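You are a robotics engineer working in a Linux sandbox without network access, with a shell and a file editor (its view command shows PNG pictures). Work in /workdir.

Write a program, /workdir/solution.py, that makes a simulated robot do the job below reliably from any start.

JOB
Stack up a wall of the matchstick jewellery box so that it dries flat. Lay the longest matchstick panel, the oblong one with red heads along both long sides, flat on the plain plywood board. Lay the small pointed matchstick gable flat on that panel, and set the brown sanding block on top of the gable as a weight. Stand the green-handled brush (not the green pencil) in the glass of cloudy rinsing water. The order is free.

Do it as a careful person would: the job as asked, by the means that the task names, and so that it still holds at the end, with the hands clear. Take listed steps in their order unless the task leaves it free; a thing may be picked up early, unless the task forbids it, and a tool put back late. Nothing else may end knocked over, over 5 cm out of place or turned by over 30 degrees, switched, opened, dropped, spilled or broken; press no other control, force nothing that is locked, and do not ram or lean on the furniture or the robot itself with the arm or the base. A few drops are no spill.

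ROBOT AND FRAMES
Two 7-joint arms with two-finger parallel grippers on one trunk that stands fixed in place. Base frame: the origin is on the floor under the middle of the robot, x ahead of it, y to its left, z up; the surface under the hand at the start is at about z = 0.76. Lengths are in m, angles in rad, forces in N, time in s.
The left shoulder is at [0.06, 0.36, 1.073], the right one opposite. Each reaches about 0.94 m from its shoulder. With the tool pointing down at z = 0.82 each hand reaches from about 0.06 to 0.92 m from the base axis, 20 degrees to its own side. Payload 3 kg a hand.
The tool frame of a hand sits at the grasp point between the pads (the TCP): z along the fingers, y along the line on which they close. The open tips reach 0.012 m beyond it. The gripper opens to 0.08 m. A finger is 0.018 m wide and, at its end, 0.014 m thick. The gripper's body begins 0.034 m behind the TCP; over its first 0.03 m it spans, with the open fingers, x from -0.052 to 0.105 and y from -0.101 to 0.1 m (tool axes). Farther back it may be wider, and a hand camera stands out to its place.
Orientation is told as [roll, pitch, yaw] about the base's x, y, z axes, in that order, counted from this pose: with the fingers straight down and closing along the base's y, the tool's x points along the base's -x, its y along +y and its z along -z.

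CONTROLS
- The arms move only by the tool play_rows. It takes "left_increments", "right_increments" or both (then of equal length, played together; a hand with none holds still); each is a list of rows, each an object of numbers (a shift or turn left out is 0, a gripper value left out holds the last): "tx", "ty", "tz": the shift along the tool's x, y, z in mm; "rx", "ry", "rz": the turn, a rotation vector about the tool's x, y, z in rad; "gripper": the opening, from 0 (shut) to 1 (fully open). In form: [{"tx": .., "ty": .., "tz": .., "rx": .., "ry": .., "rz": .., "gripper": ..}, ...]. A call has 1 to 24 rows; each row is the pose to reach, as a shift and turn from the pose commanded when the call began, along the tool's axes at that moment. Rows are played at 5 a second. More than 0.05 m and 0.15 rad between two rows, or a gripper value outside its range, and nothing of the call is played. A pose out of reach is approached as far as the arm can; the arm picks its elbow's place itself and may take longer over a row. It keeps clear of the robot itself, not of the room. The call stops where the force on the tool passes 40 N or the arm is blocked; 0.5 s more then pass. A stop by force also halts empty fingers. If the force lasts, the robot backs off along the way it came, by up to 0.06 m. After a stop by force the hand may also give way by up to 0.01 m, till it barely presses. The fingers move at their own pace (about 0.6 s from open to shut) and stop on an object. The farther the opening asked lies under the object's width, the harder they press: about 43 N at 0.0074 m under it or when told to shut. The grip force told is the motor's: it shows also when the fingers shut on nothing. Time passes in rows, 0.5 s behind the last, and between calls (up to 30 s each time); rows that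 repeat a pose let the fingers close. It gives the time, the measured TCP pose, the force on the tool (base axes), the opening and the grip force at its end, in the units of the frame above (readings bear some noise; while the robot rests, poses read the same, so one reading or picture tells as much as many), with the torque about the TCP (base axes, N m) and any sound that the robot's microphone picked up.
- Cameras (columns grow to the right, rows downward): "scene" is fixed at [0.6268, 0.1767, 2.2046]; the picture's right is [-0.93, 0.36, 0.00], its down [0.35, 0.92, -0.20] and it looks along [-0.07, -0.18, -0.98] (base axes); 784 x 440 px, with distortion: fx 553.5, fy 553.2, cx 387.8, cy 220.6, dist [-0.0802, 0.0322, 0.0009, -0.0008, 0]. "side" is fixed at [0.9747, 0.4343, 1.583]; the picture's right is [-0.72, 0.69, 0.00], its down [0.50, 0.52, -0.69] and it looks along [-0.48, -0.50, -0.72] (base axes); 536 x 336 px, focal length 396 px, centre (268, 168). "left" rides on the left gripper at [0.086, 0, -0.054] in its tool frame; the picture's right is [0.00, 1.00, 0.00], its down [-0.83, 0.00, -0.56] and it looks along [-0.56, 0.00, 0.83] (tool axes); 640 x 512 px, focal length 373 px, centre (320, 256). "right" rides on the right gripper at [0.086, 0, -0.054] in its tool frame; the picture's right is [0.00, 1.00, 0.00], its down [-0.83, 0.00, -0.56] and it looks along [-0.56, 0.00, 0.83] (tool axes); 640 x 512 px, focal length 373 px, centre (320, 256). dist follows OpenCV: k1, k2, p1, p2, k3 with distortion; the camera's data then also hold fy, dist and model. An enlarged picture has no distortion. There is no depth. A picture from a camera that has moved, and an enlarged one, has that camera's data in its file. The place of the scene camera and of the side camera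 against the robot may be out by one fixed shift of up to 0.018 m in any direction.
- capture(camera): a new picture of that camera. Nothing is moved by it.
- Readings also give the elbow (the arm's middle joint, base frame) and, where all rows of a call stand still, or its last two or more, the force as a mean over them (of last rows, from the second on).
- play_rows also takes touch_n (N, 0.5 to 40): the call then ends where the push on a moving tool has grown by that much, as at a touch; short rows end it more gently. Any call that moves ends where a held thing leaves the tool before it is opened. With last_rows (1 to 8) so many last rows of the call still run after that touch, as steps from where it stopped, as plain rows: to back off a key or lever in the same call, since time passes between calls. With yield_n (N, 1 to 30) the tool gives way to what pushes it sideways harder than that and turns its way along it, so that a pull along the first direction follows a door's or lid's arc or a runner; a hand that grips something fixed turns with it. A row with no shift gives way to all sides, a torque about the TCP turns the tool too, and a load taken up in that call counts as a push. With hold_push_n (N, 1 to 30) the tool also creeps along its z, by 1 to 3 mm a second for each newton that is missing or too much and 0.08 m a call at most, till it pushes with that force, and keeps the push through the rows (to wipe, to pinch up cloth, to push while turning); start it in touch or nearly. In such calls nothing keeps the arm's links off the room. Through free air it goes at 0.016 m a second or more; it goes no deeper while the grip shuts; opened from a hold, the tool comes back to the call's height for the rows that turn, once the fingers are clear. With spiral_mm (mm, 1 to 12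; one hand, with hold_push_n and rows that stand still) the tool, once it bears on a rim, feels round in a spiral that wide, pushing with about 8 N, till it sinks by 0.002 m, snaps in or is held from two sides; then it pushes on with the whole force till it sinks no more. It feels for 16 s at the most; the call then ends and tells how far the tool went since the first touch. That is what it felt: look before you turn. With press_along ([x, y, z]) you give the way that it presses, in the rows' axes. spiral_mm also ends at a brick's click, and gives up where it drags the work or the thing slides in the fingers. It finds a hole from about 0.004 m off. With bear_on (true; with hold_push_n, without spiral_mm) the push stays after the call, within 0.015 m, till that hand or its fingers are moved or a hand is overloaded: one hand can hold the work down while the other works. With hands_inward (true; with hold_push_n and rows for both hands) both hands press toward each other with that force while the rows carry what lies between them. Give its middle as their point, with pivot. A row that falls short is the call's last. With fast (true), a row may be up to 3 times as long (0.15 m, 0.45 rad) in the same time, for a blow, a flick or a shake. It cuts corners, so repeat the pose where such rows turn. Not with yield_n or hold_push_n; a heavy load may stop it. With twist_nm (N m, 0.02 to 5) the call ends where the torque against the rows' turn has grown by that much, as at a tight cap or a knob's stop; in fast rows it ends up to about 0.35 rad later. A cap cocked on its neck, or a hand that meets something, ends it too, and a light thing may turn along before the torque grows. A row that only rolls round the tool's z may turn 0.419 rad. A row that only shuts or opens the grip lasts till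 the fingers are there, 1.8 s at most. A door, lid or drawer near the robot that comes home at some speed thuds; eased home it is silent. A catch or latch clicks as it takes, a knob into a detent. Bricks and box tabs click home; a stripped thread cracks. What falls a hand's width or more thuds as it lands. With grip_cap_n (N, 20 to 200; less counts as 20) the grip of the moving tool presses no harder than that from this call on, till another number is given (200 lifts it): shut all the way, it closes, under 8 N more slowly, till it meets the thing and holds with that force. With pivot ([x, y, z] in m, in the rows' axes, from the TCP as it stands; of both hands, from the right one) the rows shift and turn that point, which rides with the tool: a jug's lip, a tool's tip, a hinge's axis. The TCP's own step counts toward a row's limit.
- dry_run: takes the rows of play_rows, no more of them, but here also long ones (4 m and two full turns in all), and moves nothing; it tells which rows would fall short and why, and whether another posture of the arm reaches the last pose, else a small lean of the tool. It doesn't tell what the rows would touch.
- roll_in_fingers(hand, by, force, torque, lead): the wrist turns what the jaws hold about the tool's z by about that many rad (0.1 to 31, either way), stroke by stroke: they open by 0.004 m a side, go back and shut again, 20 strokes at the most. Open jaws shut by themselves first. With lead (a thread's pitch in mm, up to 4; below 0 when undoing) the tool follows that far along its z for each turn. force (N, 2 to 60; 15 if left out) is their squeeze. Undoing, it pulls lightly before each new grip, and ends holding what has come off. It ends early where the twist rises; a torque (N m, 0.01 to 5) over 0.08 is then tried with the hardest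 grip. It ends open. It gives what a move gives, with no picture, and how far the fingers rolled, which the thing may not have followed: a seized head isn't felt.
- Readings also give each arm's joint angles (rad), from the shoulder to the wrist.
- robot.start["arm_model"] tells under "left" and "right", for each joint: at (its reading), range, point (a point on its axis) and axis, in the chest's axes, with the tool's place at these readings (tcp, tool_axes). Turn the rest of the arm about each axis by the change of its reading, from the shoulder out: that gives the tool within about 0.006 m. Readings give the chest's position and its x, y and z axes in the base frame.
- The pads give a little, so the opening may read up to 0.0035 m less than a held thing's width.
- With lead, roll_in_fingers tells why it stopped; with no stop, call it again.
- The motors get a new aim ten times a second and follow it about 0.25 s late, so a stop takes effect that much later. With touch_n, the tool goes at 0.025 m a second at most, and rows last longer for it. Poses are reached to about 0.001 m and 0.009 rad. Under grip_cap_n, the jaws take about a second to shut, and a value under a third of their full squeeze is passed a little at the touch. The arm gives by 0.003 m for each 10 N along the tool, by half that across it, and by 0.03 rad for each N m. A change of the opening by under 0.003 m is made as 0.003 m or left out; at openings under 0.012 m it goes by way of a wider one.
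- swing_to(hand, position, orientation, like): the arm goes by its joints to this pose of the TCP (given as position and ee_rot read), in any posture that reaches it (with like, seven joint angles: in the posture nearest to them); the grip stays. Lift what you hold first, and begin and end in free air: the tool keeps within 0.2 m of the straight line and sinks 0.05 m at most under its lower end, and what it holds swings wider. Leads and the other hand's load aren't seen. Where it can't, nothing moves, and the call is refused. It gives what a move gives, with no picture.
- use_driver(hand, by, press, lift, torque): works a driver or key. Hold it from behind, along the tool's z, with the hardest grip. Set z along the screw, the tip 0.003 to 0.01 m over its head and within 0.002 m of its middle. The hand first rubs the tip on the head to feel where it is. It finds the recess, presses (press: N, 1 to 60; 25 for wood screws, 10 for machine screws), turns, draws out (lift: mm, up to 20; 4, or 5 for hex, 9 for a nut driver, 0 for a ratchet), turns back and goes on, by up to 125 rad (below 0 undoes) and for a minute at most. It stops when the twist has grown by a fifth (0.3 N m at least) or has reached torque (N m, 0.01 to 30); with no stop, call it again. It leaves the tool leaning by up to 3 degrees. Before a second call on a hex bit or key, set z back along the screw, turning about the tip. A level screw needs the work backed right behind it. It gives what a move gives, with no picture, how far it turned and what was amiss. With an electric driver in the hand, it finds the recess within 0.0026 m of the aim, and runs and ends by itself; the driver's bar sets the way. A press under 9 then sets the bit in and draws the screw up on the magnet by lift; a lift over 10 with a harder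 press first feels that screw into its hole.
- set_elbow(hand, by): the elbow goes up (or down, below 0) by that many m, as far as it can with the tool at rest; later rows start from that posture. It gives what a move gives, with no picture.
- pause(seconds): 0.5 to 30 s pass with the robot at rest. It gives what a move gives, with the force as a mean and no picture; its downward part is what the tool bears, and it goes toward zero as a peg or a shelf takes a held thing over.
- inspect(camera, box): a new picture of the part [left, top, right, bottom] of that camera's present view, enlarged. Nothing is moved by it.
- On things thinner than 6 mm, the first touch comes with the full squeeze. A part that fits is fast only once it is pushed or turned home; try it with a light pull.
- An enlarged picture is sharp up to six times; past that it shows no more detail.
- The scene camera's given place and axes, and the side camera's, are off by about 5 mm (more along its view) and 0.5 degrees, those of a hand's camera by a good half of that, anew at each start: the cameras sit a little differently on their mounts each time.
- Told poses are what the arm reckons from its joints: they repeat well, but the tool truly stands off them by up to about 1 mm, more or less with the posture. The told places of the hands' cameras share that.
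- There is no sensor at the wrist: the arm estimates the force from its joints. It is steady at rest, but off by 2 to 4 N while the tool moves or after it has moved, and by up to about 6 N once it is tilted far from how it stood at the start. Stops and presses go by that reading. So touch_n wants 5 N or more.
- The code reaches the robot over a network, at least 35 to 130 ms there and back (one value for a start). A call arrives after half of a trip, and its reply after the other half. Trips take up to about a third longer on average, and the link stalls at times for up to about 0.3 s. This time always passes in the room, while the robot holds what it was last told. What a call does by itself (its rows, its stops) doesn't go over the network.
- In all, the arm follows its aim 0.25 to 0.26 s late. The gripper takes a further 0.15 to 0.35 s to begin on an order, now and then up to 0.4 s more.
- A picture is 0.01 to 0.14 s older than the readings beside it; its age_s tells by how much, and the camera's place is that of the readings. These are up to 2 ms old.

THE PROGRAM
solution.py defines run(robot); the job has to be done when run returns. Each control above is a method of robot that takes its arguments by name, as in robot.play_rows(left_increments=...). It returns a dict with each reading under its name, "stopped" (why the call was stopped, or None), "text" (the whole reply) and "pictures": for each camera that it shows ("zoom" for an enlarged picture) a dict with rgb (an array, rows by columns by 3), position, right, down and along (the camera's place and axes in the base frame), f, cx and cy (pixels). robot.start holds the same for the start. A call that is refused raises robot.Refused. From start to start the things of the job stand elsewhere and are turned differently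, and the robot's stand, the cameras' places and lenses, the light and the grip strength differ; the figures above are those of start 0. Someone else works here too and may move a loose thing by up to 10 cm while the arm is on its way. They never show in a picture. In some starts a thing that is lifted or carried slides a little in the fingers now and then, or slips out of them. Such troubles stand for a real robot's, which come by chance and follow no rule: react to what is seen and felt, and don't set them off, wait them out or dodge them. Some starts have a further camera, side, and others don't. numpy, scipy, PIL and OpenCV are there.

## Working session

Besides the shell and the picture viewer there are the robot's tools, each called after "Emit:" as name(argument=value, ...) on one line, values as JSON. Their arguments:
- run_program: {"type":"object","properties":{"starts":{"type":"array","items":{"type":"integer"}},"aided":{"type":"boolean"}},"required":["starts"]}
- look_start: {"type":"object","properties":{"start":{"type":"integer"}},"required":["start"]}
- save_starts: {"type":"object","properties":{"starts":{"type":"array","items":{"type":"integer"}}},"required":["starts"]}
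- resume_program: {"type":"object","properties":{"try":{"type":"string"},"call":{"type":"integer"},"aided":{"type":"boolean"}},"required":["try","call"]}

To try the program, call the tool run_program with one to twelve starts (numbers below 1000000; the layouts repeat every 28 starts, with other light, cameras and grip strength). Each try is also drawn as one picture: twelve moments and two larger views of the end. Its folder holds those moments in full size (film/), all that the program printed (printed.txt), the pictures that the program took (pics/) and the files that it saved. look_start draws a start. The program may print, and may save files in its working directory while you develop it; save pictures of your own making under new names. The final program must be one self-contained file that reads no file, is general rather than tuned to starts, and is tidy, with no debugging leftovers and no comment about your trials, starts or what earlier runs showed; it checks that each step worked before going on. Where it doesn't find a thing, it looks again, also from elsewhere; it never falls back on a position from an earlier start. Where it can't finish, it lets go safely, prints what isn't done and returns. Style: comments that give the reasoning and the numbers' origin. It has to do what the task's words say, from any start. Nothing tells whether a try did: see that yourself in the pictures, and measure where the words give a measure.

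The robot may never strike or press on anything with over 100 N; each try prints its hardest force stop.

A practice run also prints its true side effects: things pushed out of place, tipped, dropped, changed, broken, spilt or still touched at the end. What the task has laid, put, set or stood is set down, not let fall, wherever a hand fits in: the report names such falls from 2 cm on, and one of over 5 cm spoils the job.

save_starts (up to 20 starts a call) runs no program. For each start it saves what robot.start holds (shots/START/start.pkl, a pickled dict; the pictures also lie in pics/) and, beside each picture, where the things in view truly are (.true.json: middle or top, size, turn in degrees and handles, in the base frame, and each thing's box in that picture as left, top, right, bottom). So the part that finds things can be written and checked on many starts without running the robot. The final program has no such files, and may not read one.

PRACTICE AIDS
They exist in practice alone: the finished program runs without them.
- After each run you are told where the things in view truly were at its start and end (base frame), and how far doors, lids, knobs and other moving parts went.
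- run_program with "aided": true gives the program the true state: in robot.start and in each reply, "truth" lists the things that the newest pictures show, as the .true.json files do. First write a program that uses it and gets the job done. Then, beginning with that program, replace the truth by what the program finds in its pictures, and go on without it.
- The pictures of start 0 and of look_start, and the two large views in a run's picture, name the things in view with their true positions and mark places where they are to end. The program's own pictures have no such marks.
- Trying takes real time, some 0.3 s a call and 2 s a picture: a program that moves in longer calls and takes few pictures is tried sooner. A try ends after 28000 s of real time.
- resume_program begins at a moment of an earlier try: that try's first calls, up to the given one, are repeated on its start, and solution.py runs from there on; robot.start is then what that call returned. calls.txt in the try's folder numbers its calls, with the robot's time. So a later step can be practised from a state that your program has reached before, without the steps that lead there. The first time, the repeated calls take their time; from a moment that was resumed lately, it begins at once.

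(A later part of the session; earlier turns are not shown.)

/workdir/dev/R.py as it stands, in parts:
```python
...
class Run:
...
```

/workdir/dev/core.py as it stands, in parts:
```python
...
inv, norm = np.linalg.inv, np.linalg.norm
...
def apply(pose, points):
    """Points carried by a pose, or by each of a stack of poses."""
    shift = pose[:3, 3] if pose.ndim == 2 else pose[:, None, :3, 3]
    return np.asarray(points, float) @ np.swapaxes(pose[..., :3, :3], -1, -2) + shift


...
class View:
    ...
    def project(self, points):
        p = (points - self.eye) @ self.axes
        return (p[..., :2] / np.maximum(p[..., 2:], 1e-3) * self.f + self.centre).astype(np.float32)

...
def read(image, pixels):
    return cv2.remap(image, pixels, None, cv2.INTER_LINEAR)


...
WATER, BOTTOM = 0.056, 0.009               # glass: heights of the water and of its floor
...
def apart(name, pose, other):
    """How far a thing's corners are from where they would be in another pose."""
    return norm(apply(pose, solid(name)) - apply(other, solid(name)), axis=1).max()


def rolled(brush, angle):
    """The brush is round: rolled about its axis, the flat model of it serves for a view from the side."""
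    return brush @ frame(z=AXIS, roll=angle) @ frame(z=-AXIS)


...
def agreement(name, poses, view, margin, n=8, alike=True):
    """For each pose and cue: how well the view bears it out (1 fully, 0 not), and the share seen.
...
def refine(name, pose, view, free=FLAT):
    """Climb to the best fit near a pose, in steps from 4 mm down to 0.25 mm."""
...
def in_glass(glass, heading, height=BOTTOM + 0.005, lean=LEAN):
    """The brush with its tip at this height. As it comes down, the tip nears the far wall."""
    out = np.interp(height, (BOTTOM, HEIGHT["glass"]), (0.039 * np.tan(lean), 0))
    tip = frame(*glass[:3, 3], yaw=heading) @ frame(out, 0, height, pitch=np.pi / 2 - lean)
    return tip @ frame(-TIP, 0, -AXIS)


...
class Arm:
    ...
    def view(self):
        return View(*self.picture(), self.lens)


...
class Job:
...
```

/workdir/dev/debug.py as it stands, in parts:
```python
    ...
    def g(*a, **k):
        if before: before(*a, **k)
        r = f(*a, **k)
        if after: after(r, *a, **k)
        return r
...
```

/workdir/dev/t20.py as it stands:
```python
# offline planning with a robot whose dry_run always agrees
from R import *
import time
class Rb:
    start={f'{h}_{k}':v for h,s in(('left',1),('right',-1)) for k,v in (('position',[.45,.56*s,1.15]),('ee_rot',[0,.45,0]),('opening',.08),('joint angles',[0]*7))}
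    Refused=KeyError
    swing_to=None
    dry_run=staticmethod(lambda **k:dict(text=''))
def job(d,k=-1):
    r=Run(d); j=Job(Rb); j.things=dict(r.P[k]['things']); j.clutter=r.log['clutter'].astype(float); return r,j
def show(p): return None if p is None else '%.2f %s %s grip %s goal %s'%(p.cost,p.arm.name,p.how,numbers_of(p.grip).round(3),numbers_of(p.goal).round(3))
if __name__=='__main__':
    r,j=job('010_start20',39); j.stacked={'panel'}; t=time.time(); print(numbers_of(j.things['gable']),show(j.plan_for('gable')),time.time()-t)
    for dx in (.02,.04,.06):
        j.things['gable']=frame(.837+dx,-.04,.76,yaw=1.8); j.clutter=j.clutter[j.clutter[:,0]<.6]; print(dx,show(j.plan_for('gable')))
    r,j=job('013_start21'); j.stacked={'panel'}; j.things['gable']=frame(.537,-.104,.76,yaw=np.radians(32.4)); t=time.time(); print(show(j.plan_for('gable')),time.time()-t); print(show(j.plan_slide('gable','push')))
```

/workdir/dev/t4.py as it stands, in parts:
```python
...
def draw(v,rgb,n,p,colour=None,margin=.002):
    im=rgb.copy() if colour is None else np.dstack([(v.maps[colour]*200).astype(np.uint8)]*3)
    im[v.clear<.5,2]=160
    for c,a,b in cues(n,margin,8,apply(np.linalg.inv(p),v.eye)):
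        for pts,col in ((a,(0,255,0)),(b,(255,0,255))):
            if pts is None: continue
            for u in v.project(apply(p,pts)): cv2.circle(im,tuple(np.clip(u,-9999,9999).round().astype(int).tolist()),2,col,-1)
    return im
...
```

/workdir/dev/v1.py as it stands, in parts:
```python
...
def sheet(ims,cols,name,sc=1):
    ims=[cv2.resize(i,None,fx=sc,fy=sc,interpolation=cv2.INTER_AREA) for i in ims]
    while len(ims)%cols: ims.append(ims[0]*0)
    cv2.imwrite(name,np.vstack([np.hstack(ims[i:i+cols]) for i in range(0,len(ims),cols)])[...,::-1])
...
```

Emit:
run_program(starts=[35,36,37,38,39], aided=true)

```text
start 35: the program ran to its end; ended at 448 s after 229 calls; force stops 0; side effects: none; picture: runs/024_start35/film.png
truly, at the start (base frame, m): long matchstick panel middle [0.724, 0.022, 0.763], turned 89.0 degrees; plywood base middle [0.363, -0.222, 0.762], turned 18.0 degrees; matchstick gable middle [0.585, -0.063, 0.762], turned 179.0 degrees; sanding block middle [0.528, 0.059, 0.775], turned -72.0 degrees; glue brush middle [0.617, -0.506, 0.764], turned 163.0 degrees; water glass top [0.345, -0.485, 0.769], turned -72.0 degrees; rinsing glass middle [0.345, -0.485, 0.803], turned -72.0 degrees; matchbox middle [0.59, 0.565, 0.767], turned -87.0 degrees; matchbox middle [0.585, 0.48, 0.767], turned -96.0 degrees; paint brush middle [0.646, -0.443, 0.765], turned 7.0 degrees; matchbox middle [0.595, 0.395, 0.767], turned 8.0 degrees; blue matchbox tray middle [0.595, 0.395, 0.764], slid to 0.0 (shut 0.0, open 0.04); spray bottle trigger middle [0.726, -0.707, 0.985], turned to -0.0 degrees (shut 0.0, open 20.0); varnish brush middle [0.652, -0.394, 0.766], turned -4.0 degrees; match middle [0.566, 0.326, 0.761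], turned -88.0 degrees; match middle [0.585, 0.324, 0.764], turned 65.0 degrees
truly, at the end (base frame, m): long matchstick panel middle [0.724, 0.022, 0.763], turned 89.0 degrees; plywood base middle [0.363, -0.222, 0.762], turned 18.0 degrees; matchstick gable middle [0.585, -0.063, 0.762], turned 179.0 degrees; sanding block middle [0.528, 0.059, 0.775], turned -72.0 degrees; glue brush middle [0.317, -0.487, 0.846], turned 1.0 degrees; water glass top [0.345, -0.485, 0.769], turned -71.0 degrees; spray bottle trigger middle [0.726, -0.707, 0.985], turned to -0.0 degrees (shut 0.0, open 20.0); rinsing glass middle [0.345, -0.485, 0.803], turned -71.0 degrees; sponge middle [0.615, -0.725, 0.776]
truly, parts that move: blue matchbox tray slides from 0 (shut) to 40 (open) mm: 0 at the start, 0 to 0 on the way, 0 at the end; spray bottle trigger turns from 0 (shut) to 20 (open) degrees: -0 at the start, -0 to -0 on the way, -0 at the end; desk fan vanes turns from 0 (shut) to 180 (open) degrees: 0 at the start, 0 to 0 on the way, 0 at the end; press wheel turns from 0 (shut) to 1440 (open) degrees: 0 at the start, 0 to 0 on the way, 0 at the end; tweezer leg turns from 0 (shut) to 4 (open) degrees: -0 at the start, -0 to -0 on the way, -0 at the end; purple matchbox tray slides from 0 (shut) to 40 (open) mm: 0 at the start, 0 to 0 on the way, 0 at the end; green matchbox tray slides from 0 (shut) to 40 (open) mm: 0 at the start, 0 to 0 on the way, 0 at the end; press platen slides from 0 (shut) to 32 (open) mm: 0 at the start, 0 to 0 on the way, 0 at the end
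Trying again: the glass is no longer where it was.
Trying again: dropped on purpose.
Trying again: the brush is not seen in the glass.
All done.

start 36: the program ran to its end; ended at 396 s after 208 calls; force stops 0; side effects: none; picture: runs/024_start36/film.png
truly, at the start (base frame, m): long matchstick panel middle [0.61, 0.119, 0.763], turned 98.0 degrees; plywood base middle [0.515, -0.222, 0.762], turned -133.0 degrees; matchstick gable middle [0.777, -0.089, 0.762], turned 134.0 degrees; sanding block middle [0.518, 0.441, 0.775], turned -179.0 degrees; glue brush middle [0.693, -0.493, 0.764], turned -136.0 degrees; rinsing glass middle [0.423, -0.453, 0.803], turned -4.0 degrees; match middle [0.656, 0.274, 0.761], turned -43.0 degrees; tweezers middle [0.732, 0.263, 0.764], turned 93.0 degrees; match middle [0.687, 0.274, 0.761], turned -114.0 degrees; tweezer leg middle [0.736, 0.251, 0.763], turned to -0.0 degrees (shut 0.0, open 4.0); match middle [0.63, 0.29, 0.761], turned -71.0 degrees; match middle [0.674, 0.29, 0.761], turned 106.0 degrees; match middle [0.678, 0.297, 0.764], turned 84.0 degrees; match middle [0.626, 0.306, 0.764], turned 33.0 degrees; match middle [0.616, 0.301, 0.761], turned -66.0 degrees; match middle [0.68, 0.313, 0.761], turned -38.0 degrees
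truly, at the end (base frame, m): long matchstick panel middle [0.61, 0.119, 0.763], turned 98.0 degrees; plywood base middle [0.515, -0.222, 0.762], turned -133.0 degrees; matchstick gable middle [0.777, -0.089, 0.762], turned 134.0 degrees; sanding block middle [0.518, 0.441, 0.775], turned -179.0 degrees; glue brush middle [0.395, -0.452, 0.846], turned -1.0 degrees; water glass top [0.423, -0.453, 0.769], turned -4.0 degrees; rinsing glass middle [0.423, -0.453, 0.803], turned -4.0 degrees; spray bottle trigger middle [0.776, -0.657, 0.985], turned to -0.0 degrees (shut 0.0, open 20.0); matchbox middle [0.635, 0.53, 0.767], turned -96.0 degrees; green matchbox tray middle [0.635, 0.53, 0.764], slid to 0.0 (shut 0.0, open 0.04); matchbox middle [0.64, 0.615, 0.767], turned -87.0 degrees; purple matchbox tray middle [0.64, 0.615, 0.764], slid to 0.0 (shut 0.0, open 0.04); matchbox middle [0.645, 0.445, 0.767], turned 8.0 degrees; sponge middle [0.665, -0.675, 0.776]; blue matchbox tray middle [0.645, 0.445, 0.764], slid to 0.0 (shut 0.0, open 0.04)
truly, parts that move: tweezer leg turns from 0 (shut) to 4 (open) degrees: -0 at the start, -0 to -0 on the way, -0 at the end; spray bottle trigger turns from 0 (shut) to 20 (open) degrees: -0 at the start, -0 to -0 on the way, -0 at the end; green matchbox tray slides from 0 (shut) to 40 (open) mm: 0 at the start, 0 to 0 on the way, 0 at the end; purple matchbox tray slides from 0 (shut) to 40 (open) mm: 0 at the start, 0 to 0 on the way, 0 at the end; blue matchbox tray slides from 0 (shut) to 40 (open) mm: 0 at the start, 0 to 0 on the way, 0 at the end; desk fan vanes turns from 0 (shut) to 180 (open) degrees: 0 at the start, 0 to 0 on the way, 0 at the end; press wheel turns from 0 (shut) to 1440 (open) degrees: 0 at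 the start, 0 to 0 on the way, 0 at the end
Trying again: the glass is no longer where it was.
Trying again: dropped on purpose.
All done.

start 37: the program ran to its end; ended at 439 s after 206 calls; force stops 0; side effects: none; picture: runs/024_start37/film.png
truly, at the start (base frame, m): long matchstick panel middle [0.67, 0.068, 0.763], turned 48.0 degrees; plywood base middle [0.385, -0.044, 0.762], turned -97.0 degrees; matchstick gable middle [0.741, -0.202, 0.762], turned 145.0 degrees; sanding block middle [0.501, 0.113, 0.775], turned 70.0 degrees; glue brush middle [0.695, -0.269, 0.764], turned 3.0 degrees; rinsing glass middle [0.533, -0.233, 0.803], turned 58.0 degrees; match middle [0.63, 0.29, 0.761], turned -71.0 degrees; match middle [0.656, 0.274, 0.761], turned -43.0 degrees; match middle [0.616, 0.301, 0.761], turned -66.0 degrees; varnish brush middle [0.702, -0.344, 0.766], turned -4.0 degrees; paint brush middle [0.696, -0.393, 0.765], turned 7.0 degrees; match middle [0.626, 0.306, 0.764], turned 33.0 degrees; card strip middle [0.701, -0.018, 0.76], its own corners [[0.665, -0.004, 0.76], [0.67, -0.041, 0.76], [0.737, -0.033, 0.76], [0.733, 0.004, 0.76]], 100% lying open; match middle [0.687, 0.274, 0.761], turned -114.0 degrees; match middle [0.674, 0.29, 0.761], turned 106.0 degrees; tweezers middle [0.732, 0.263, 0.764], turned 93.0 degrees
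truly, at the end (base frame, m): long matchstick panel middle [0.67, 0.068, 0.763], turned 48.0 degrees; plywood base middle [0.385, -0.044, 0.762], turned -97.0 degrees; matchstick gable middle [0.741, -0.202, 0.762], turned 145.0 degrees; sanding block middle [0.501, 0.113, 0.775], turned 70.0 degrees; glue brush middle [0.562, -0.233, 0.847], turned -178.0 degrees; water glass top [0.533, -0.233, 0.769], turned 58.0 degrees; matchbox middle [0.635, 0.53, 0.767], turned -96.0 degrees; green matchbox tray middle [0.635, 0.53, 0.764], slid to 0.0 (shut 0.0, open 0.04); matchbox middle [0.64, 0.615, 0.767], turned -87.0 degrees; purple matchbox tray middle [0.64, 0.615, 0.764], slid to 0.0 (shut 0.0, open 0.04); matchbox middle [0.645, 0.445, 0.767], turned 8.0 degrees; sponge middle [0.665, -0.675, 0.776]; blue matchbox tray middle [0.645, 0.445, 0.764], slid to 0.0 (shut 0.0, open 0.04)
truly, parts that move: green matchbox tray slides from 0 (shut) to 40 (open) mm: 0 at the start, 0 to 0 on the way, 0 at the end; purple matchbox tray slides from 0 (shut) to 40 (open) mm: 0 at the start, 0 to 0 on the way, 0 at the end; spray bottle trigger turns from 0 (shut) to 20 (open) degrees: -0 at the start, -0 to -0 on the way, -0 at the end; desk fan vanes turns from 0 (shut) to 180 (open) degrees: 0 at the start, 0 to 0 on the way, 0 at the end; blue matchbox tray slides from 0 (shut) to 40 (open) mm: 0 at the start, 0 to 0 on the way, 0 at the end; press wheel turns from 0 (shut) to 1440 (open) degrees: 0 at the start, 0 to 0 on the way, 0 at the end; tweezer leg turns from 0 (shut) to 4 (open) degrees: -0 at the start, -0 to -0 on the way, -0 at the end
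Trying again: the glass is no longer where it was.
Trying again: dropped on purpose.
All done.

start 38: the program ran to its end; ended at 388 s after 209 calls; force stops 0; side effects: none; picture: runs/024_start38/film.png
truly, at the start (base frame, m): long matchstick panel middle [0.738, 0.028, 0.763], turned -138.0 degrees; plywood base middle [0.505, -0.031, 0.762], turned -48.0 degrees; matchstick gable middle [0.819, -0.233, 0.762], turned -71.0 degrees; sanding block middle [0.417, 0.204, 0.775], turned -164.0 degrees; glue brush middle [0.693, -0.333, 0.764], turned 0.0 degrees; water glass top [0.396, -0.43, 0.769], turned 64.0 degrees; rinsing glass middle [0.396, -0.43, 0.803], turned 64.0 degrees; match middle [0.63, 0.24, 0.761], turned -71.0 degrees; match middle [0.616, 0.251, 0.761], turned -66.0 degrees; match middle [0.656, 0.224, 0.761], turned -43.0 degrees; match middle [0.626, 0.256, 0.764], turned 33.0 degrees; match middle [0.636, 0.269, 0.761], turned 113.0 degrees; match middle [0.636, 0.273, 0.764], turned 7.0 degrees; match middle [0.674, 0.24, 0.761], turned 106.0 degrees; match middle [0.687, 0.224, 0.761], turned -114.0 degrees; match middle [0.621, 0.286, 0.761], turned -92.0 degrees
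truly, at the end (base frame, m): long matchstick panel middle [0.738, 0.028, 0.763], turned -138.0 degrees; plywood base middle [0.505, -0.031, 0.762], turned -48.0 degrees; matchstick gable middle [0.819, -0.233, 0.762], turned -71.0 degrees; sanding block middle [0.417, 0.204, 0.775], turned -164.0 degrees; glue brush middle [0.368, -0.431, 0.846], turned 0.0 degrees; water glass top [0.396, -0.43, 0.769], turned 64.0 degrees; rinsing glass middle [0.396, -0.43, 0.803], turned 64.0 degrees; spray bottle trigger middle [0.776, -0.707, 0.985], turned to -0.0 degrees (shut 0.0, open 20.0); matchbox middle [0.64, 0.565, 0.767], turned -87.0 degrees; purple matchbox tray middle [0.64, 0.565, 0.764], slid to 0.0 (shut 0.0, open 0.04); matchbox middle [0.635, 0.48, 0.767], turned -96.0 degrees; green matchbox tray middle [0.635, 0.48, 0.764], slid to 0.0 (shut 0.0, open 0.04)
truly, parts that move: spray bottle trigger turns from 0 (shut) to 20 (open) degrees: -0 at the start, -0 to -0 on the way, -0 at the end; desk fan vanes turns from 0 (shut) to 180 (open) degrees: 0 at the start, 0 to 0 on the way, 0 at the end; blue matchbox tray slides from 0 (shut) to 40 (open) mm: 0 at the start, 0 to 0 on the way, 0 at the end; press wheel turns from 0 (shut) to 1440 (open) degrees: 0 at the start, 0 to 0 on the way, 0 at the end; tweezer leg turns from 0 (shut) to 4 (open) degrees: -0 at the start, -0 to -0 on the way, -0 at the end; purple matchbox tray slides from 0 (shut) to 40 (open) mm: 0 at the start, 0 to 0 on the way, 0 at the end; green matchbox tray slides from 0 (shut) to 40 (open) mm: 0 at the start, 0 to 0 on the way, 0 at the end
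The brush has been moved.
Trying again: the glass is no longer where it was.
Trying again: dropped on purpose.
All done.

start 39: the program ran to its end; ended at 914 s after 500 calls; force stops 0; side effects: glue brush was dropped, not set down; picture: runs/024_start39/film.png
truly, at the start (base frame, m): long matchstick panel middle [0.764, 0.082, 0.763], turned -137.0 degrees; plywood base middle [0.533, 0.037, 0.762], turned -117.0 degrees; matchstick gable middle [0.769, -0.143, 0.762], turned -18.0 degrees; sanding block middle [0.519, 0.384, 0.775], turned 43.0 degrees; glue brush middle [0.695, -0.269, 0.764], turned 3.0 degrees; water glass top [0.426, -0.507, 0.769], turned -178.0 degrees; match middle [0.63, 0.29, 0.761], turned -71.0 degrees; match middle [0.616, 0.301, 0.761], turned -66.0 degrees; match middle [0.656, 0.274, 0.761], turned -43.0 degrees; match middle [0.626, 0.306, 0.764], turned 33.0 degrees; match middle [0.687, 0.274, 0.761], turned -114.0 degrees; match middle [0.674, 0.289, 0.761], turned 106.0 degrees; match middle [0.636, 0.323, 0.764], turned 7.0 degrees; match middle [0.636, 0.318, 0.761], turned 113.0 degrees; match middle [0.678, 0.296, 0.764], turned 84.0 degrees; match middle [0.621, 0.336, 0.761], turned -92.0 degrees
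truly, at the end (base frame, m): long matchstick panel middle [0.764, 0.082, 0.763], turned -137.0 degrees; plywood base middle [0.533, 0.037, 0.762], turned -117.0 degrees; matchstick gable middle [0.769, -0.143, 0.762], turned -18.0 degrees; sanding block middle [0.519, 0.384, 0.775], turned 43.0 degrees; glue brush middle [0.397, -0.507, 0.847], turned -1.0 degrees; water glass top [0.426, -0.507, 0.769], turned -178.0 degrees; rinsing glass middle [0.426, -0.507, 0.803], turned -178.0 degrees; spray bottle trigger middle [0.776, -0.657, 0.985], turned to -0.0 degrees (shut 0.0, open 20.0); matchbox middle [0.635, 0.53, 0.767], turned -96.0 degrees; green matchbox tray middle [0.635, 0.53, 0.764], slid to 0.0 (shut 0.0, open 0.04); matchbox middle [0.64, 0.615, 0.767], turned -87.0 degrees; purple matchbox tray middle [0.64, 0.615, 0.764], slid to 0.0 (shut 0.0, open 0.04); matchbox middle [0.645, 0.445, 0.767], turned 8.0 degrees; sponge middle [0.665, -0.675, 0.776]
truly, parts that move: spray bottle trigger turns from 0 (shut) to 20 (open) degrees: -0 at the start, -0 to -0 on the way, -0 at the end; green matchbox tray slides from 0 (shut) to 40 (open) mm: 0 at the start, 0 to 0 on the way, 0 at the end; purple matchbox tray slides from 0 (shut) to 40 (open) mm: 0 at the start, 0 to 0 on the way, 0 at the end; blue matchbox tray slides from 0 (shut) to 40 (open) mm: 0 at the start, 0 to 0 on the way, 0 at the end; desk fan vanes turns from 0 (shut) to 180 (open) degrees: 0 at the start, 0 to 0 on the way, 0 at the end; press wheel turns from 0 (shut) to 1440 (open) degrees: 0 at the start, 0 to 0 on the way, 0 at the end; tweezer leg turns from 0 (shut) to 4 (open) degrees: -0 at the start, -0 to -0 on the way, -0 at the end
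Trying again: the glass is no longer where it was.
Trying again: dropped on purpose.
Trying again: the right arm does not get where it should.
Trying again: the brush is not where it should be.
Trying again: the right arm does not get where it should.
Trying again: the brush is not where it should be.
Trying again: the brush is not where it should be.
Trying again: the right arm does not get where it should.
Trying again: the brush is not where it should be.
Trying again: the brush is not where it should be.
All done.
```

```bash
cd /workdir/dev && grep "DROP\|PLAN\|TROUBLE\|brush\|find_st" ../runs/024_start39/dbg.txt | grep -v "HELD" | sed -n 8,62p | cut -c1-230; echo; grep -B4 "not seen in the glass" ../runs/024_start35/dbg.txt | cut -c1-200; grep -h "DROP" ../runs/024_*/dbg.txt
```

```text
  80.1 DROP glass believed off by 0.05711396896066611
  97.7 TROUBLE the glass is no longer where it was []
 126.2   check brush True [0.6935 -0.2691 0.7600 | 0.0 0.0 2.6] d [ 2.5 -0.5  0.   0.   0.  -0.2] [0.96 1.   0.86] [1. 1. 1.] true [0.695, -0.269, 0.764] yaw 3 tilt 0
 163.8   find_standing None true [0.695, -0.269, 0.764] yaw 3 tilt 0
 163.8   find brush 0 [0.6938 -0.2680 0.7600 | 0.0 0.0 2.8] true [0.695, -0.269, 0.764] yaw 3 tilt 0
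 183.6   undone ['brush'] clutter 92363 [array([-0.001,  0.002,  0.002]), array([ 0.   ,  0.003, -0.002])]
 183.6 PLAN brush carry 0.61 right grip [-0.0500 0.0000 0.0125 | 0.0 0.0 0.0] goal [0.3977 -0.5070 0.8562 | 0.0 62.0 0.0]
 189.3   check brush True [0.6935 -0.2688 0.7600 | 0.0 0.0 3.1] d [-0.2 -0.7  0.   0.   0.   0.3] [0.93 0.93 0.82] [1. 1. 1.] true [0.695, -0.269, 0.764] yaw 3 tilt 0
 194.1   check brush True [0.6928 -0.2686 0.7600 | 0.0 0.0 3.1] d [-0.8  0.2  0.   0.   0.  -0. ] [0.87 1.  ] [1. 1.] true [0.695, -0.269, 0.764] yaw 3 tilt 0
 201.8   check brush True [0.6940 -0.2685 0.7600 | 0.0 0.0 3.1] d [ 1.2 -0.   0.   0.   0.  -0. ] [0.86 1.  ] [0.25 0.33] true [0.695, -0.269, 0.764] yaw 3 tilt 0
 204.4 DROP brush at 0.874058845584834 [0.3848 -0.4742 0.9982 | -0.1 55.5 0.2]
 211.8 TROUBLE dropped on purpose []
 246.8   find_standing None true [0.394, -0.465, 0.764] yaw 24 tilt 45
 246.8   find brush 0 [0.3925 -0.4646 0.7600 | 0.0 0.0 24.0] true [0.394, -0.465, 0.764] yaw 24 tilt 45
 267.3   undone ['brush'] clutter 98984 [array([-0.001,  0.002,  0.002]), array([ 0.   ,  0.003, -0.002])]
 267.3 PLAN brush carry 3.97 right grip [-0.0700 0.0000 0.0137 | 0.0 -8.6 0.0] goal [0.3974 -0.5067 0.8562 | 0.0 62.0 0.0]
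 272.8   check brush True [0.3937 -0.4641 0.7600 | 0.0 0.0 24.6] d [ 1.3 -0.   0.   0.   0.   0.6] [0.83 0.74 0.99] [1. 1. 1.] true [0.394, -0.465, 0.764] yaw 24 tilt 45
 274.5 TROUBLE the right arm does not get where it should ["right hand out of reach, approached as far as the arm can: row 2 (row 2: the arm would meet the robot's body; short by 0.009 m and 0.0 rad)"]
 313.1   find_standing None true [0.394, -0.465, 0.764] yaw 24 tilt 45
 313.1   find brush 0 [0.3929 -0.4642 0.7600 | 0.0 0.0 24.0] true [0.394, -0.465, 0.764] yaw 24 tilt 45
 333.4   undone ['brush'] clutter 98661 [array([-0.001,  0.002,  0.002]), array([ 0.   ,  0.003, -0.002])]
 333.4 PLAN brush carry 5.08 right grip [-0.0700 0.0000 0.0125 | 0.0 0.0 0.0] goal [0.3979 -0.5070 0.8562 | 0.0 62.0 0.0]
 338.4   check brush True [0.3936 -0.4646 0.7600 | 0.0 0.0 23.5] d [ 0.5 -0.7  0.   0.   0.  -0.5] [0.9  0.86 1.  ] [1. 1. 1.] true [0.394, -0.465, 0.764] yaw 24 tilt 45
 343.2   check brush False [0.3918 -0.4654 0.7600 | 0.0 0.0 24.0] d [-2.   0.   0.   0.   0.   0.5] [0.39 0.82] [1.   0.33] true [0.394, -0.465, 0.764] yaw 24 tilt 45
 343.2   find brush 0 None true [0.394, -0.465, 0.764] yaw 24 tilt 45
 343.2 TROUBLE the brush is not where it should be []
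 381.7   find_standing None true [0.394, -0.465, 0.764] yaw 24 tilt 45
 381.7   find brush 0 [0.3931 -0.4641 0.7600 | 0.0 0.0 24.0] true [0.394, -0.465, 0.764] yaw 24 tilt 45
 401.5   undone ['brush'] clutter 99461 [array([-0.001,  0.002,  0.002]), array([ 0.   ,  0.003, -0.002])]
 401.5 PLAN brush carry 5.60 right grip [-0.0700 0.0000 0.0137 | 0.0 -8.6 0.0] goal [0.3977 -0.5067 0.8562 | 0.0 62.0 0.0]
 407.0   check brush True [0.3942 -0.4633 0.7600 | 0.0 0.0 24.6] d [1.2 0.3 0.  0.  0.  0.6] [0.86 0.82 1.  ] [1. 1. 1.] true [0.394, -0.465, 0.764] yaw 24 tilt 45
 408.7 TROUBLE the right arm does not get where it should ["right hand out of reach, approached as far as the arm can: row 2 (row 2: the arm would meet the robot's body; short by 0.009 m and 0.0 rad)"]
 447.3   find_standing None true [0.394, -0.465, 0.764] yaw 24 tilt 45
 447.3   find brush 0 [0.3930 -0.4644 0.7600 | 0.0 0.0 24.2] true [0.394, -0.465, 0.764] yaw 24 tilt 45
 467.5   undone ['brush'] clutter 90637 [array([-0.001,  0.002,  0.002]), array([ 0.   ,  0.003, -0.002])]
 467.5 PLAN brush carry 6.03 right grip [-0.0600 0.0000 0.0137 | 0.0 -8.6 0.0] goal [0.3974 -0.5072 0.8562 | 0.0 62.0 0.0]
 472.9   check brush True [0.3927 -0.4650 0.7600 | 0.0 0.0 23.8] d [-0.5 -0.5  0.   0.   0.  -0.3] [0.85 0.87 0.91] [1. 1. 1.] true [0.394, -0.465, 0.764] yaw 24 tilt 45
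 477.6   check brush False [0.3916 -0.4655 0.7600 | 0.0 0.0 24.0] d [-1.2  0.   0.   0.   0.   0.2] [0.37 0.67] [1. 1.] true [0.394, -0.465, 0.764] yaw 24 tilt 45
 477.6   find brush 0 None true [0.394, -0.465, 0.764] yaw 24 tilt 45
 477.6 TROUBLE the brush is not where it should be []
 517.2   find_standing None true [0.394, -0.465, 0.764] yaw 24 tilt 45
 517.2   find brush 0 [0.3931 -0.4641 0.7600 | 0.0 0.0 24.0] true [0.394, -0.465, 0.764] yaw 24 tilt 45
 537.6   undone ['brush'] clutter 99748 [array([-0.001,  0.002,  0.002]), array([ 0.   ,  0.003, -0.002])]
 537.6 PLAN brush carry 6.42 right grip [-0.0700 0.0000 0.0125 | 0.0 0.0 0.0] goal [0.3974 -0.5070 0.8562 | 0.0 62.0 0.0]
 542.5   check brush True [0.3939 -0.4646 0.7600 | 0.0 0.0 23.8] d [ 0.5 -0.8  0.   0.   0.  -0.2] [0.89 0.97 1.  ] [1. 1. 1.] true [0.394, -0.465, 0.764] yaw 24 tilt 45
 547.4   check brush False [0.3918 -0.4655 0.7600 | 0.0 0.0 23.8] d [-2.3  0.   0.   0.   0.   0. ] [0.41 0.75] [1.   0.33] true [0.394, -0.465, 0.764] yaw 24 tilt 45
 547.4   find brush 0 None true [0.394, -0.465, 0.764] yaw 24 tilt 45
 547.4 TROUBLE the brush is not where it should be []
 585.9   find_standing None true [0.394, -0.465, 0.764] yaw 24 tilt 45
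 585.9   find brush 0 [0.3929 -0.4642 0.7600 | 0.0 0.0 24.0] true [0.394, -0.465, 0.764] yaw 24 tilt 45
 606.3   undone ['brush'] clutter 107120 [array([-0.001,  0.002,  0.002]), array([ 0.   ,  0.003, -0.002])]
 606.3 PLAN brush carry 7.51 right grip [-0.0700 0.0000 0.0137 | 0.0 -8.6 0.0] goal [0.3977 -0.5070 0.8562 | 0.0 62.0 0.0]
 611.8   check brush True [0.3945 -0.4640 0.7600 | 0.0 0.0 23.7] d [ 1.5 -0.5  0.   0.   0.  -0.3] [0.82 0.98 0.89] [1. 1. 1.] true [0.394, -0.465, 0.764] yaw 24 tilt 45
 613.5 TROUBLE the right arm does not get where it should ["right hand out of reach, approached as far as the arm can: row 2 (row 2: the arm would meet the robot's body; short by 0.008 m and 0.0 rad)"]
 652.2   find_standing None true [0.394, -0.465, 0.764] yaw 24 tilt 45

 343.0   play right [0.3088 -0.4857 0.8927 | -0.4 77.8 -0.6] op 0.0304 0.0 [-6.8, -2.0, -1.2] {} None
 344.6   picture 45 left [0.3465 -0.0509 1.0702 | -0.0 -37.9 -89.9] J [ 0.4 -0.3  0.5  2.5  1.1  0.6 -1.5]
 344.6   picture 46 right [0.3774 -0.4857 0.9077 | -0.4 77.8 -0.6] J [-0.7  0.6  0.5  2.  -0.3  2.   0.1]
 344.6   find_standing None true [0.317, -0.487, 0.846] yaw 1 tilt 54
 353.9 TROUBLE the brush is not seen in the glass []
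  77.3 DROP glass believed off by 0.021665840437389505
 222.1 DROP brush at 0.7430757840052675 [0.3748 -0.4976 0.9974 | -0.1 -39.2 111.5]
  78.1 DROP glass believed off by 0.026912915545454934
 221.8 DROP brush at 0.2866130482472066 [0.6088 -0.4480 0.9590 | -0.0 -12.2 79.5]
  90.0 DROP glass believed off by 0.05365066180701302
 254.1 DROP brush at 0.8563358210557448 [0.5974 -0.2387 0.9891 | 0.1 -45.0 24.2]
  98.2 DROP glass believed off by 0.046610580062995566
 222.6 DROP brush at 0.4307285111689181 [0.4708 -0.3383 0.9691 | -0.2 26.6 -1.1]
  80.1 DROP glass believed off by 0.05711396896066611
 204.4 DROP brush at 0.874058845584834 [0.3848 -0.4742 0.9982 | -0.1 55.5 0.2]
```

```bash
cd /workdir/dev && grep -v "picture" ../runs/024_start39/dbg.txt | awk '$1>780' | cut -c1-230 | tail -32; grep -v picture ../runs/024_start35/dbg.txt | awk '$1>285 && $1<345' | cut -c1-200; cat > t24.py <<'EOF'
from t20 import *
r=Run('024_start39'); ims=[]
L=[k for k,e in enumerate(r.P) if e['pose'][2,3]<.80 and e['pose'][0,3]<.4]
print(L)
for i in (L[0],L[-1]):
    ims.append(r.draw(i,'brush',r.P[i]['things']['brush']))
r=Run('024_start35'); ims+=[r.draw(45),r.draw(46)]
sheet(ims,2)
EOF
python t24.py
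```

```text
 790.7   check panel True [0.7639 0.0803 0.7600 | 0.0 0.0 48.6] d [-0.7 -0.5  0.   0.   0.  -0.2] [0.99 1.   1.   1.  ] [1. 1. 1. 1.] true [0.764, 0.082, 0.763] yaw -132 tilt 0
 790.7   check board True [0.5329 0.0364 0.7600 | 0.0 0.0 63.5] d [-0.   0.5  0.   0.   0.   0. ] [1. 1. 1.] [0.94 0.94 1.  ] true [0.533, 0.037, 0.762] yaw -117 tilt 0
 799.7   check board True [0.5331 0.0363 0.7600 | 0.0 0.0 63.5] d [-0.   0.2  0.   0.   0.   0. ] [1. 1. 1.] [1. 1. 1.] true [0.533, 0.037, 0.762] yaw -117 tilt 0
 808.1   check glass True [0.4260 -0.5067 0.7600 | 0.0 0.0 0.0] d [0.2 0.  0.  0.  0.  0. ] [1.   1.   0.78] [1. 1. 1.] true [0.426, -0.507, 0.803] yaw -178 tilt 0
 811.3   undone ['brush'] clutter 88565 [array([-0.001,  0.002,  0.002]), array([ 0.   ,  0.003, -0.002])]
 811.3 PLAN brush carry 9.88 right grip [-0.0700 0.0000 0.0137 | 0.0 8.6 0.0] goal [0.3977 -0.5067 0.8562 | 0.0 62.0 0.0]
 816.0   check brush True [0.3921 -0.4648 0.7600 | 0.0 0.0 24.0] d [-0.8 -0.3  0.   0.   0.   0.2] [0.96 1.   0.97] [1. 1. 1.] true [0.394, -0.465, 0.764] yaw 24 tilt 45
 820.8   check brush True [0.3923 -0.4652 0.7600 | 0.0 0.0 23.5] d [-0.  -0.5  0.   0.   0.  -0.5] [0.58 1.  ] [0.81 0.33] true [0.394, -0.465, 0.764] yaw 24 tilt 45
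 825.4   play right [0.3282 -0.4933 0.7732 | -0.0 8.3 23.9] op 0.0201 0.1 [-1.2, -0.5, 1.4] {'touch_n': 5} stopped in row 13 (r
 828.5   play right [0.3283 -0.4933 0.7732 | -0.0 8.3 23.9] op 0.0037 28.8 [-0.7, -0.6, 0.3] {'grip_cap_n': 40} None
 828.5   check brush True [0.3929 -0.4645 0.7600 | 0.0 0.0 24.2] d [0.8 0.4 0.  0.  0.  0.6] [0.6 1. ] [0.12 0.33] true [0.395, -0.465, 0.764] yaw 24 tilt 45
 828.5   grip [-0.0707 0.0002 0.0132 | -0.0 8.3 -0.3] HELD brush mid [73. -1.  1.] yaw 0 tilt 45 op 0.0037
 828.5   route [0.3283 -0.4933 0.8182 | -0.0 8.3 23.9] [0.3679 -0.4456 1.0158 | -0.3 39.3 11.6] [0.3568 -0.5066 1.0158 | -0.7 70.3 -0.8]
 846.0    HELD brush mid [73.  1.  1.] yaw 1 tilt 71 op 0.0037
 846.0   glass from the side [ 0.5  0.  -0.5] [0.956 0.982 0.385] [1.    1.    0.938]
 846.0   grip [-0.0698 0.0002 0.0108 | 0.0 7.6 -0.3] true [0.382, -0.507, 0.948] yaw -1 tilt 71 [0.3785 -0.5076 0.9491 | -0.6 63.0 -0.7]
 847.2    HELD brush mid [73.  1.  1.] yaw 0 tilt 70 op 0.0037
 847.2   grip [-0.0697 0.0002 0.0111 | 0.0 7.9 -0.3] true [0.382, -0.506, 0.946] yaw 0 tilt 70 [0.3786 -0.5064 0.9469 | 0.4 61.5 0.3]
 849.8    HELD brush mid [73. -0.  2.] yaw 1 tilt 70 op 0.0037
 849.8   grip [-0.0702 0.0002 0.0114 | 0.0 7.9 -0.3] true [0.387, -0.507, 0.906] yaw 0 tilt 70 [0.3830 -0.5066 0.9065 | -0.2 61.9 0.2]
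 856.2   play right [0.3749 -0.5060 0.9237 | -0.8 69.9 -1.0] op 0.0299 0.2 [1.4, 0.3, 2.1] {} None
 857.7   find_standing [0.3957 -0.5067 0.8438 | 0.0 54.0 0.0] true [0.397, -0.507, 0.847] yaw -1 tilt 69
 867.3 SURVEY
 901.8   check glass True [0.4262 -0.5067 0.7600 | 0.0 0.0 0.0] d [0.2 0.  0.  0.  0.  0. ] [0.94 0.87 0.85] [1. 1. 1.] true [0.426, -0.507, 0.803] yaw -178 tilt 0
 901.8   find_standing [0.3981 -0.5087 0.8495 | -0.0 60.0 4.0] true [0.397, -0.507, 0.847] yaw -1 tilt 69
 901.8   check block True [0.5197 0.3832 0.7600 | 0.0 0.0 44.0] d [ 0.5 -2.3  0.   0.   0.  -0. ] [1. 1. 1.] [0.88 0.75 0.96] true [0.519, 0.384, 0.775] yaw 43 tilt 0
 901.8   check gable True [0.7660 -0.1398 0.7600 | 0.0 0.0 -95.7] d [-0.2 -0.5  0.   0.   0.   0.8] [0.86 0.86 0.87] [1. 1. 1.] true [0.769, -0.143, 0.762] yaw -96 tilt 0
 901.8   check panel True [0.7639 0.0807 0.7600 | 0.0 0.0 48.8] d [-0.5 -0.2  0.   0.   0.   0. ] [0.99 1.   1.   1.  ] [1. 1. 1. 1.] true [0.764, 0.082, 0.763] yaw -132 tilt 0
 901.8   check board True [0.5329 0.0364 0.7600 | 0.0 0.0 63.9] d [-0.   0.2  0.   0.   0.   0.4] [1. 1. 1.] [0.94 0.94 1.  ] true [0.533, 0.037, 0.762] yaw -117 tilt 0
 907.8   check board True [0.5331 0.0363 0.7600 | 0.0 0.0 63.5] d [ 0. -0.  0.  0.  0.  0.] [1. 1. 1.] [1. 1. 1.] true [0.533, 0.037, 0.762] yaw -117 tilt 0
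 913.5   undone [] clutter 100262 [array([-0.001,  0.002,  0.002]), array([ 0.   ,  0.003, -0.002])]
 913.5 END cpu 61
 289.1   check glass True [0.3455 -0.4855 0.7600 | 0.0 0.0 0.0] d [ 0.  -0.2  0.   0.   0.   0. ] [1.   1.   0.92] [1. 1. 1.] true [0.345, -0.485, 0.803] yaw -71 tilt 0
 292.4   undone ['brush'] clutter 111354 [array([-0.001, -0.   ,  0.   ]), array([-0.003,  0.001,  0.001])]
 292.4 PLAN brush carry 5.23 right grip [-0.0400 0.0000 0.0146 | 0.0 17.2 0.0] goal [0.3172 -0.4855 0.8562 | 0.0 62.0 0.0]
 299.0   check brush True [0.4462 -0.5652 0.7600 | 0.0 0.0 -80.8] d [ 1.2 -0.8  0.   0.   0.  -0.2] [0.83 0.95 1.  ] [1. 1. 1.] true [0.446, -0.566, 0.764] yaw -81 tilt 0
 303.9   check brush True [0.4462 -0.5652 0.7600 | 0.0 0.0 -80.8] d [0. 0. 0. 0. 0. 0.] [1. 1.] [0.81 0.33] true [0.446, -0.566, 0.764] yaw -81 tilt 0
 308.5   play right [0.4397 -0.5261 0.7744 | 0.3 17.1 -80.8] op 0.0205 0.1 [-1.0, 0.6, -0.5] {'touch_n': 5} stopped in row 13 (r
 311.5   play right [0.4397 -0.5261 0.7744 | 0.4 17.1 -80.8] op 0.0053 31.2 [-1.0, 0.6, -0.5] {'grip_cap_n': 40} None
 311.5   check brush True [0.4461 -0.5650 0.7600 | 0.0 0.0 -80.8] d [-0.3  0.   0.   0.   0.   0. ] [0.82 1.  ] [0.25 0.33] true [0.446, -0.566, 0.764] yaw -81 tilt 0
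 311.5   grip [-0.0394 -0.0001 0.0144 | 0.4 17.1 -0.1] HELD brush mid [42. -0.  2.] yaw -0 tilt 0 op 0.0053
 311.5   route [0.4397 -0.5261 0.8044 | 0.4 17.1 -80.8] [0.3817 -0.4480 0.9888 | 0.3 48.1 -40.5] [0.2920 -0.4856 0.9888 | 0.2 79.1 -0.3]
 332.5    HELD brush mid [42.  1.  2.] yaw 1 tilt 62 op 0.0053
 332.5   glass from the side [-0.5  0.   1. ] [0.843 0.951 0.421] [1.   1.   0.91]
 332.5   grip [-0.0351 -0.0001 0.0099 | 0.4 15.7 -0.1] true [0.302, -0.485, 0.948] yaw -1 tilt 62 [0.2991 -0.4855 0.9529 | -0.7 63.3 -0.7]
 334.0    HELD brush mid [42.  0.  2.] yaw -1 tilt 61 op 0.0053
 334.0   grip [-0.0366 -0.0001 0.0158 | 0.4 20.0 -0.0] true [0.301, -0.485, 0.943] yaw -1 tilt 61 [0.2962 -0.4852 0.9440 | -0.1 57.7 -0.2]
 336.4    HELD brush mid [42. -0.  2.] yaw -2 tilt 65 op 0.0053
 336.4   grip [-0.0362 -0.0001 0.0097 | 0.4 15.8 -0.0] true [0.308, -0.486, 0.905] yaw 0 tilt 65 [0.3061 -0.4857 0.9092 | 0.9 65.9 0.7]
 343.0   play right [0.3088 -0.4857 0.8927 | -0.4 77.8 -0.6] op 0.0304 0.0 [-6.8, -2.0, -1.2] {} None
 344.6   find_standing None true [0.317, -0.487, 0.846] yaw 1 tilt 54
[51, 74, 86, 109, 121, 133, 134]
```

View /workdir/dev/s.png

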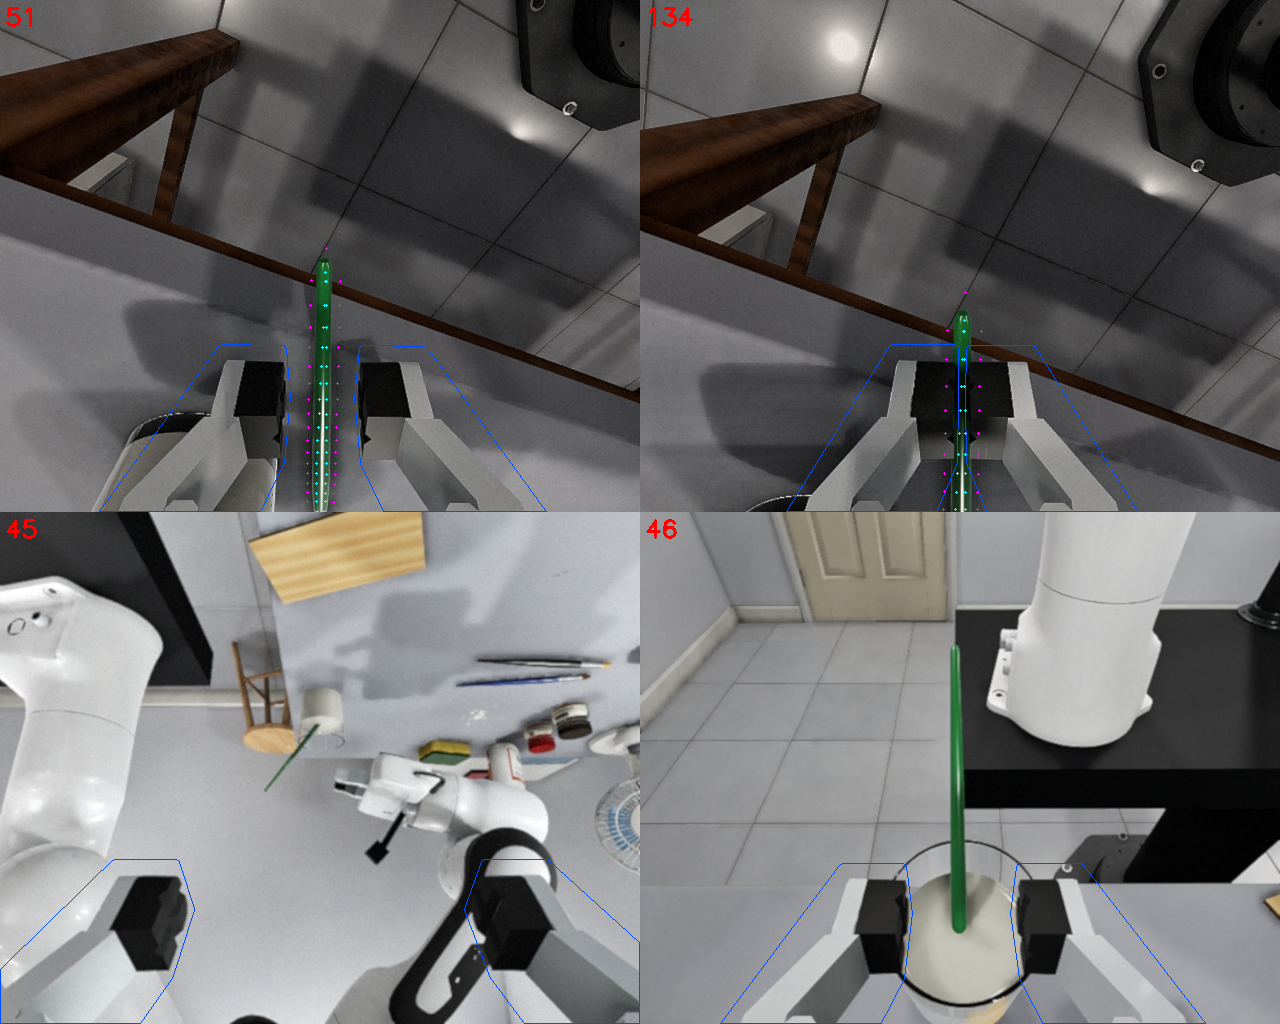

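```bash
cd /workdir/dev && cat > t22.py <<'EOF'
from t20 import *
r=Run('024_start35'); j=Job(Rb); j.things=dict(r.P[45]['things']); g=j.things['glass']
for i in (45,46):
  for lean in (30,33,36):
    v=r.view(i); pose=in_glass(g,0.02,BOTTOM,np.radians(lean)); _,y,z=apply(inv(pose),v.eye); f=rolled(pose,np.arctan2(-y,z))
    m,fit,seen=refine('brush',f,v); print(i,lean,agreement('brush',f[None],v,.005)[0],fit,seen,apart('brush',m,f),read(v.clear, v.project(g[None, None, :3, 3] + (0, 0, 0.1))))
EOF
python t22.py; python - <<'EOF'
import re,glob,numpy as np
np.set_printoptions(suppress=True,precision=1,linewidth=200)
for f in sorted(glob.glob('/workdir/runs/02[2-4]_*/dbg.txt')):
    out=[]
    for m in re.finditer(r'grip \[.*?\] true \[(.*?)\] yaw (\S+) tilt (\S+) \[(.*?) \| (.*?)\]',open(f).read()):
        c=np.array(m.group(1).split(','),float); e=np.array(m.group(4).split(),float); a=np.array(m.group(5).split(),float)
        p,y=np.radians(a[1:]); up=np.array([np.sin(p)*np.cos(y),np.sin(p)*np.sin(y),np.cos(p)]); ax=np.array([np.cos(p)*np.cos(y),np.cos(p)*np.sin(y),-np.sin(p)])
        d=(e+.0035*up-c)*1000
        out.append('%4.1f/%4.1f/%4.1f'%(d@ax,d@up,a[1]-float(m.group(3))))
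    print(f[-18:-8],*out,sep='   ')
EOF
```

```text
45 30 [[0.018 0.    0.   ]] [0.239 0.195 0.   ] [1. 1. 1.] 0.020984898444953683 [[1.]]
45 33 [[0.157 0.    0.   ]] [0.206 0.045 0.   ] [1. 1. 1.] 0.007882968288725528 [[1.]]
45 36 [[0.33  0.033 0.   ]] [0.21  0.045 0.   ] [1. 1. 1.] 0.006311370823292555 [[1.]]
46 30 [[0.897 0.5   0.   ]] [0.893 0.333 0.   ] [1. 1. 1.] 0.0031692630452410443 [[1.]]
46 33 [[0.894 0.333 0.   ]] [0.906 0.666 0.   ] [1. 1. 1.] 0.011053550139529128 [[1.]]
46 36 [[0.89  0.333 0.   ]] [0.905 0.666 0.   ] [1. 1. 1.] 0.012045926417895592 [[1.]]
22_start20   -3.0/ 1.8/ 0.8   -4.0/ 2.3/ 1.5   -3.4/ 1.0/-1.0
22_start23   -1.1/ 1.0/ 0.5   -1.8/ 0.9/ 1.1   -1.6/ 0.9/-0.1
22_start24   -1.2/ 2.0/ 1.1   -2.5/ 2.0/ 0.6   -1.9/ 3.1/ 1.0
22_start25   -2.0/ 1.3/ 0.1   -1.9/ 0.9/ 0.0   -1.7/ 1.3/ 0.3
22_start26   -0.7/ 0.8/ 0.9   -1.6/ 0.7/ 0.1   -1.6/ 0.3/ 0.3
22_start27   -1.7/ 1.2/ 0.7   -1.5/ 0.7/ 0.2   -1.9/ 0.7/ 0.5
23_start28   -1.8/ 1.3/ 0.6   -2.0/ 0.8/ 1.0   -0.3/ 1.4/ 0.9
23_start29   -1.3/ 1.5/ 0.6   -1.0/ 1.2/ 0.2   -1.4/ 1.4/-0.3
23_start30   -3.4/-1.1/-0.2   -3.1/-0.8/-0.2   -3.1/-1.6/-0.2
23_start31   -1.5/ 1.1/-0.2   -0.9/ 0.9/ 0.4   -1.6/ 1.8/ 0.0
23_start32   -2.0/ 1.8/ 0.7   -1.7/ 2.1/ 0.8   -1.6/ 2.3/ 0.3
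23_start33   -2.2/ 2.5/ 0.9   -1.6/ 2.1/ 1.1   -2.2/ 1.7/ 1.2
23_start34   -1.4/-0.4/ 0.6   -2.1/-0.3/ 0.1   -2.1/-0.2/-0.6
24_start35   -5.7/ 3.1/ 1.3   -3.4/-0.0/-3.3   -4.6/ 3.5/ 0.9
24_start36   -3.7/ 1.7/ 1.2   -2.6/ 1.7/ 0.8   -2.4/ 1.3/-0.3
24_start37   -2.7/-1.5/-8.7   -1.9/-1.5/-8.8   -2.1/-1.7/-8.6
24_start38   -1.7/ 0.9/ 0.1   -1.2/ 1.0/ 0.0   -2.3/ 1.1/-0.3
24_start39   -2.6/ 0.9/-8.0   -2.4/ 0.9/-8.5   -2.3/ 0.2/-8.1
```

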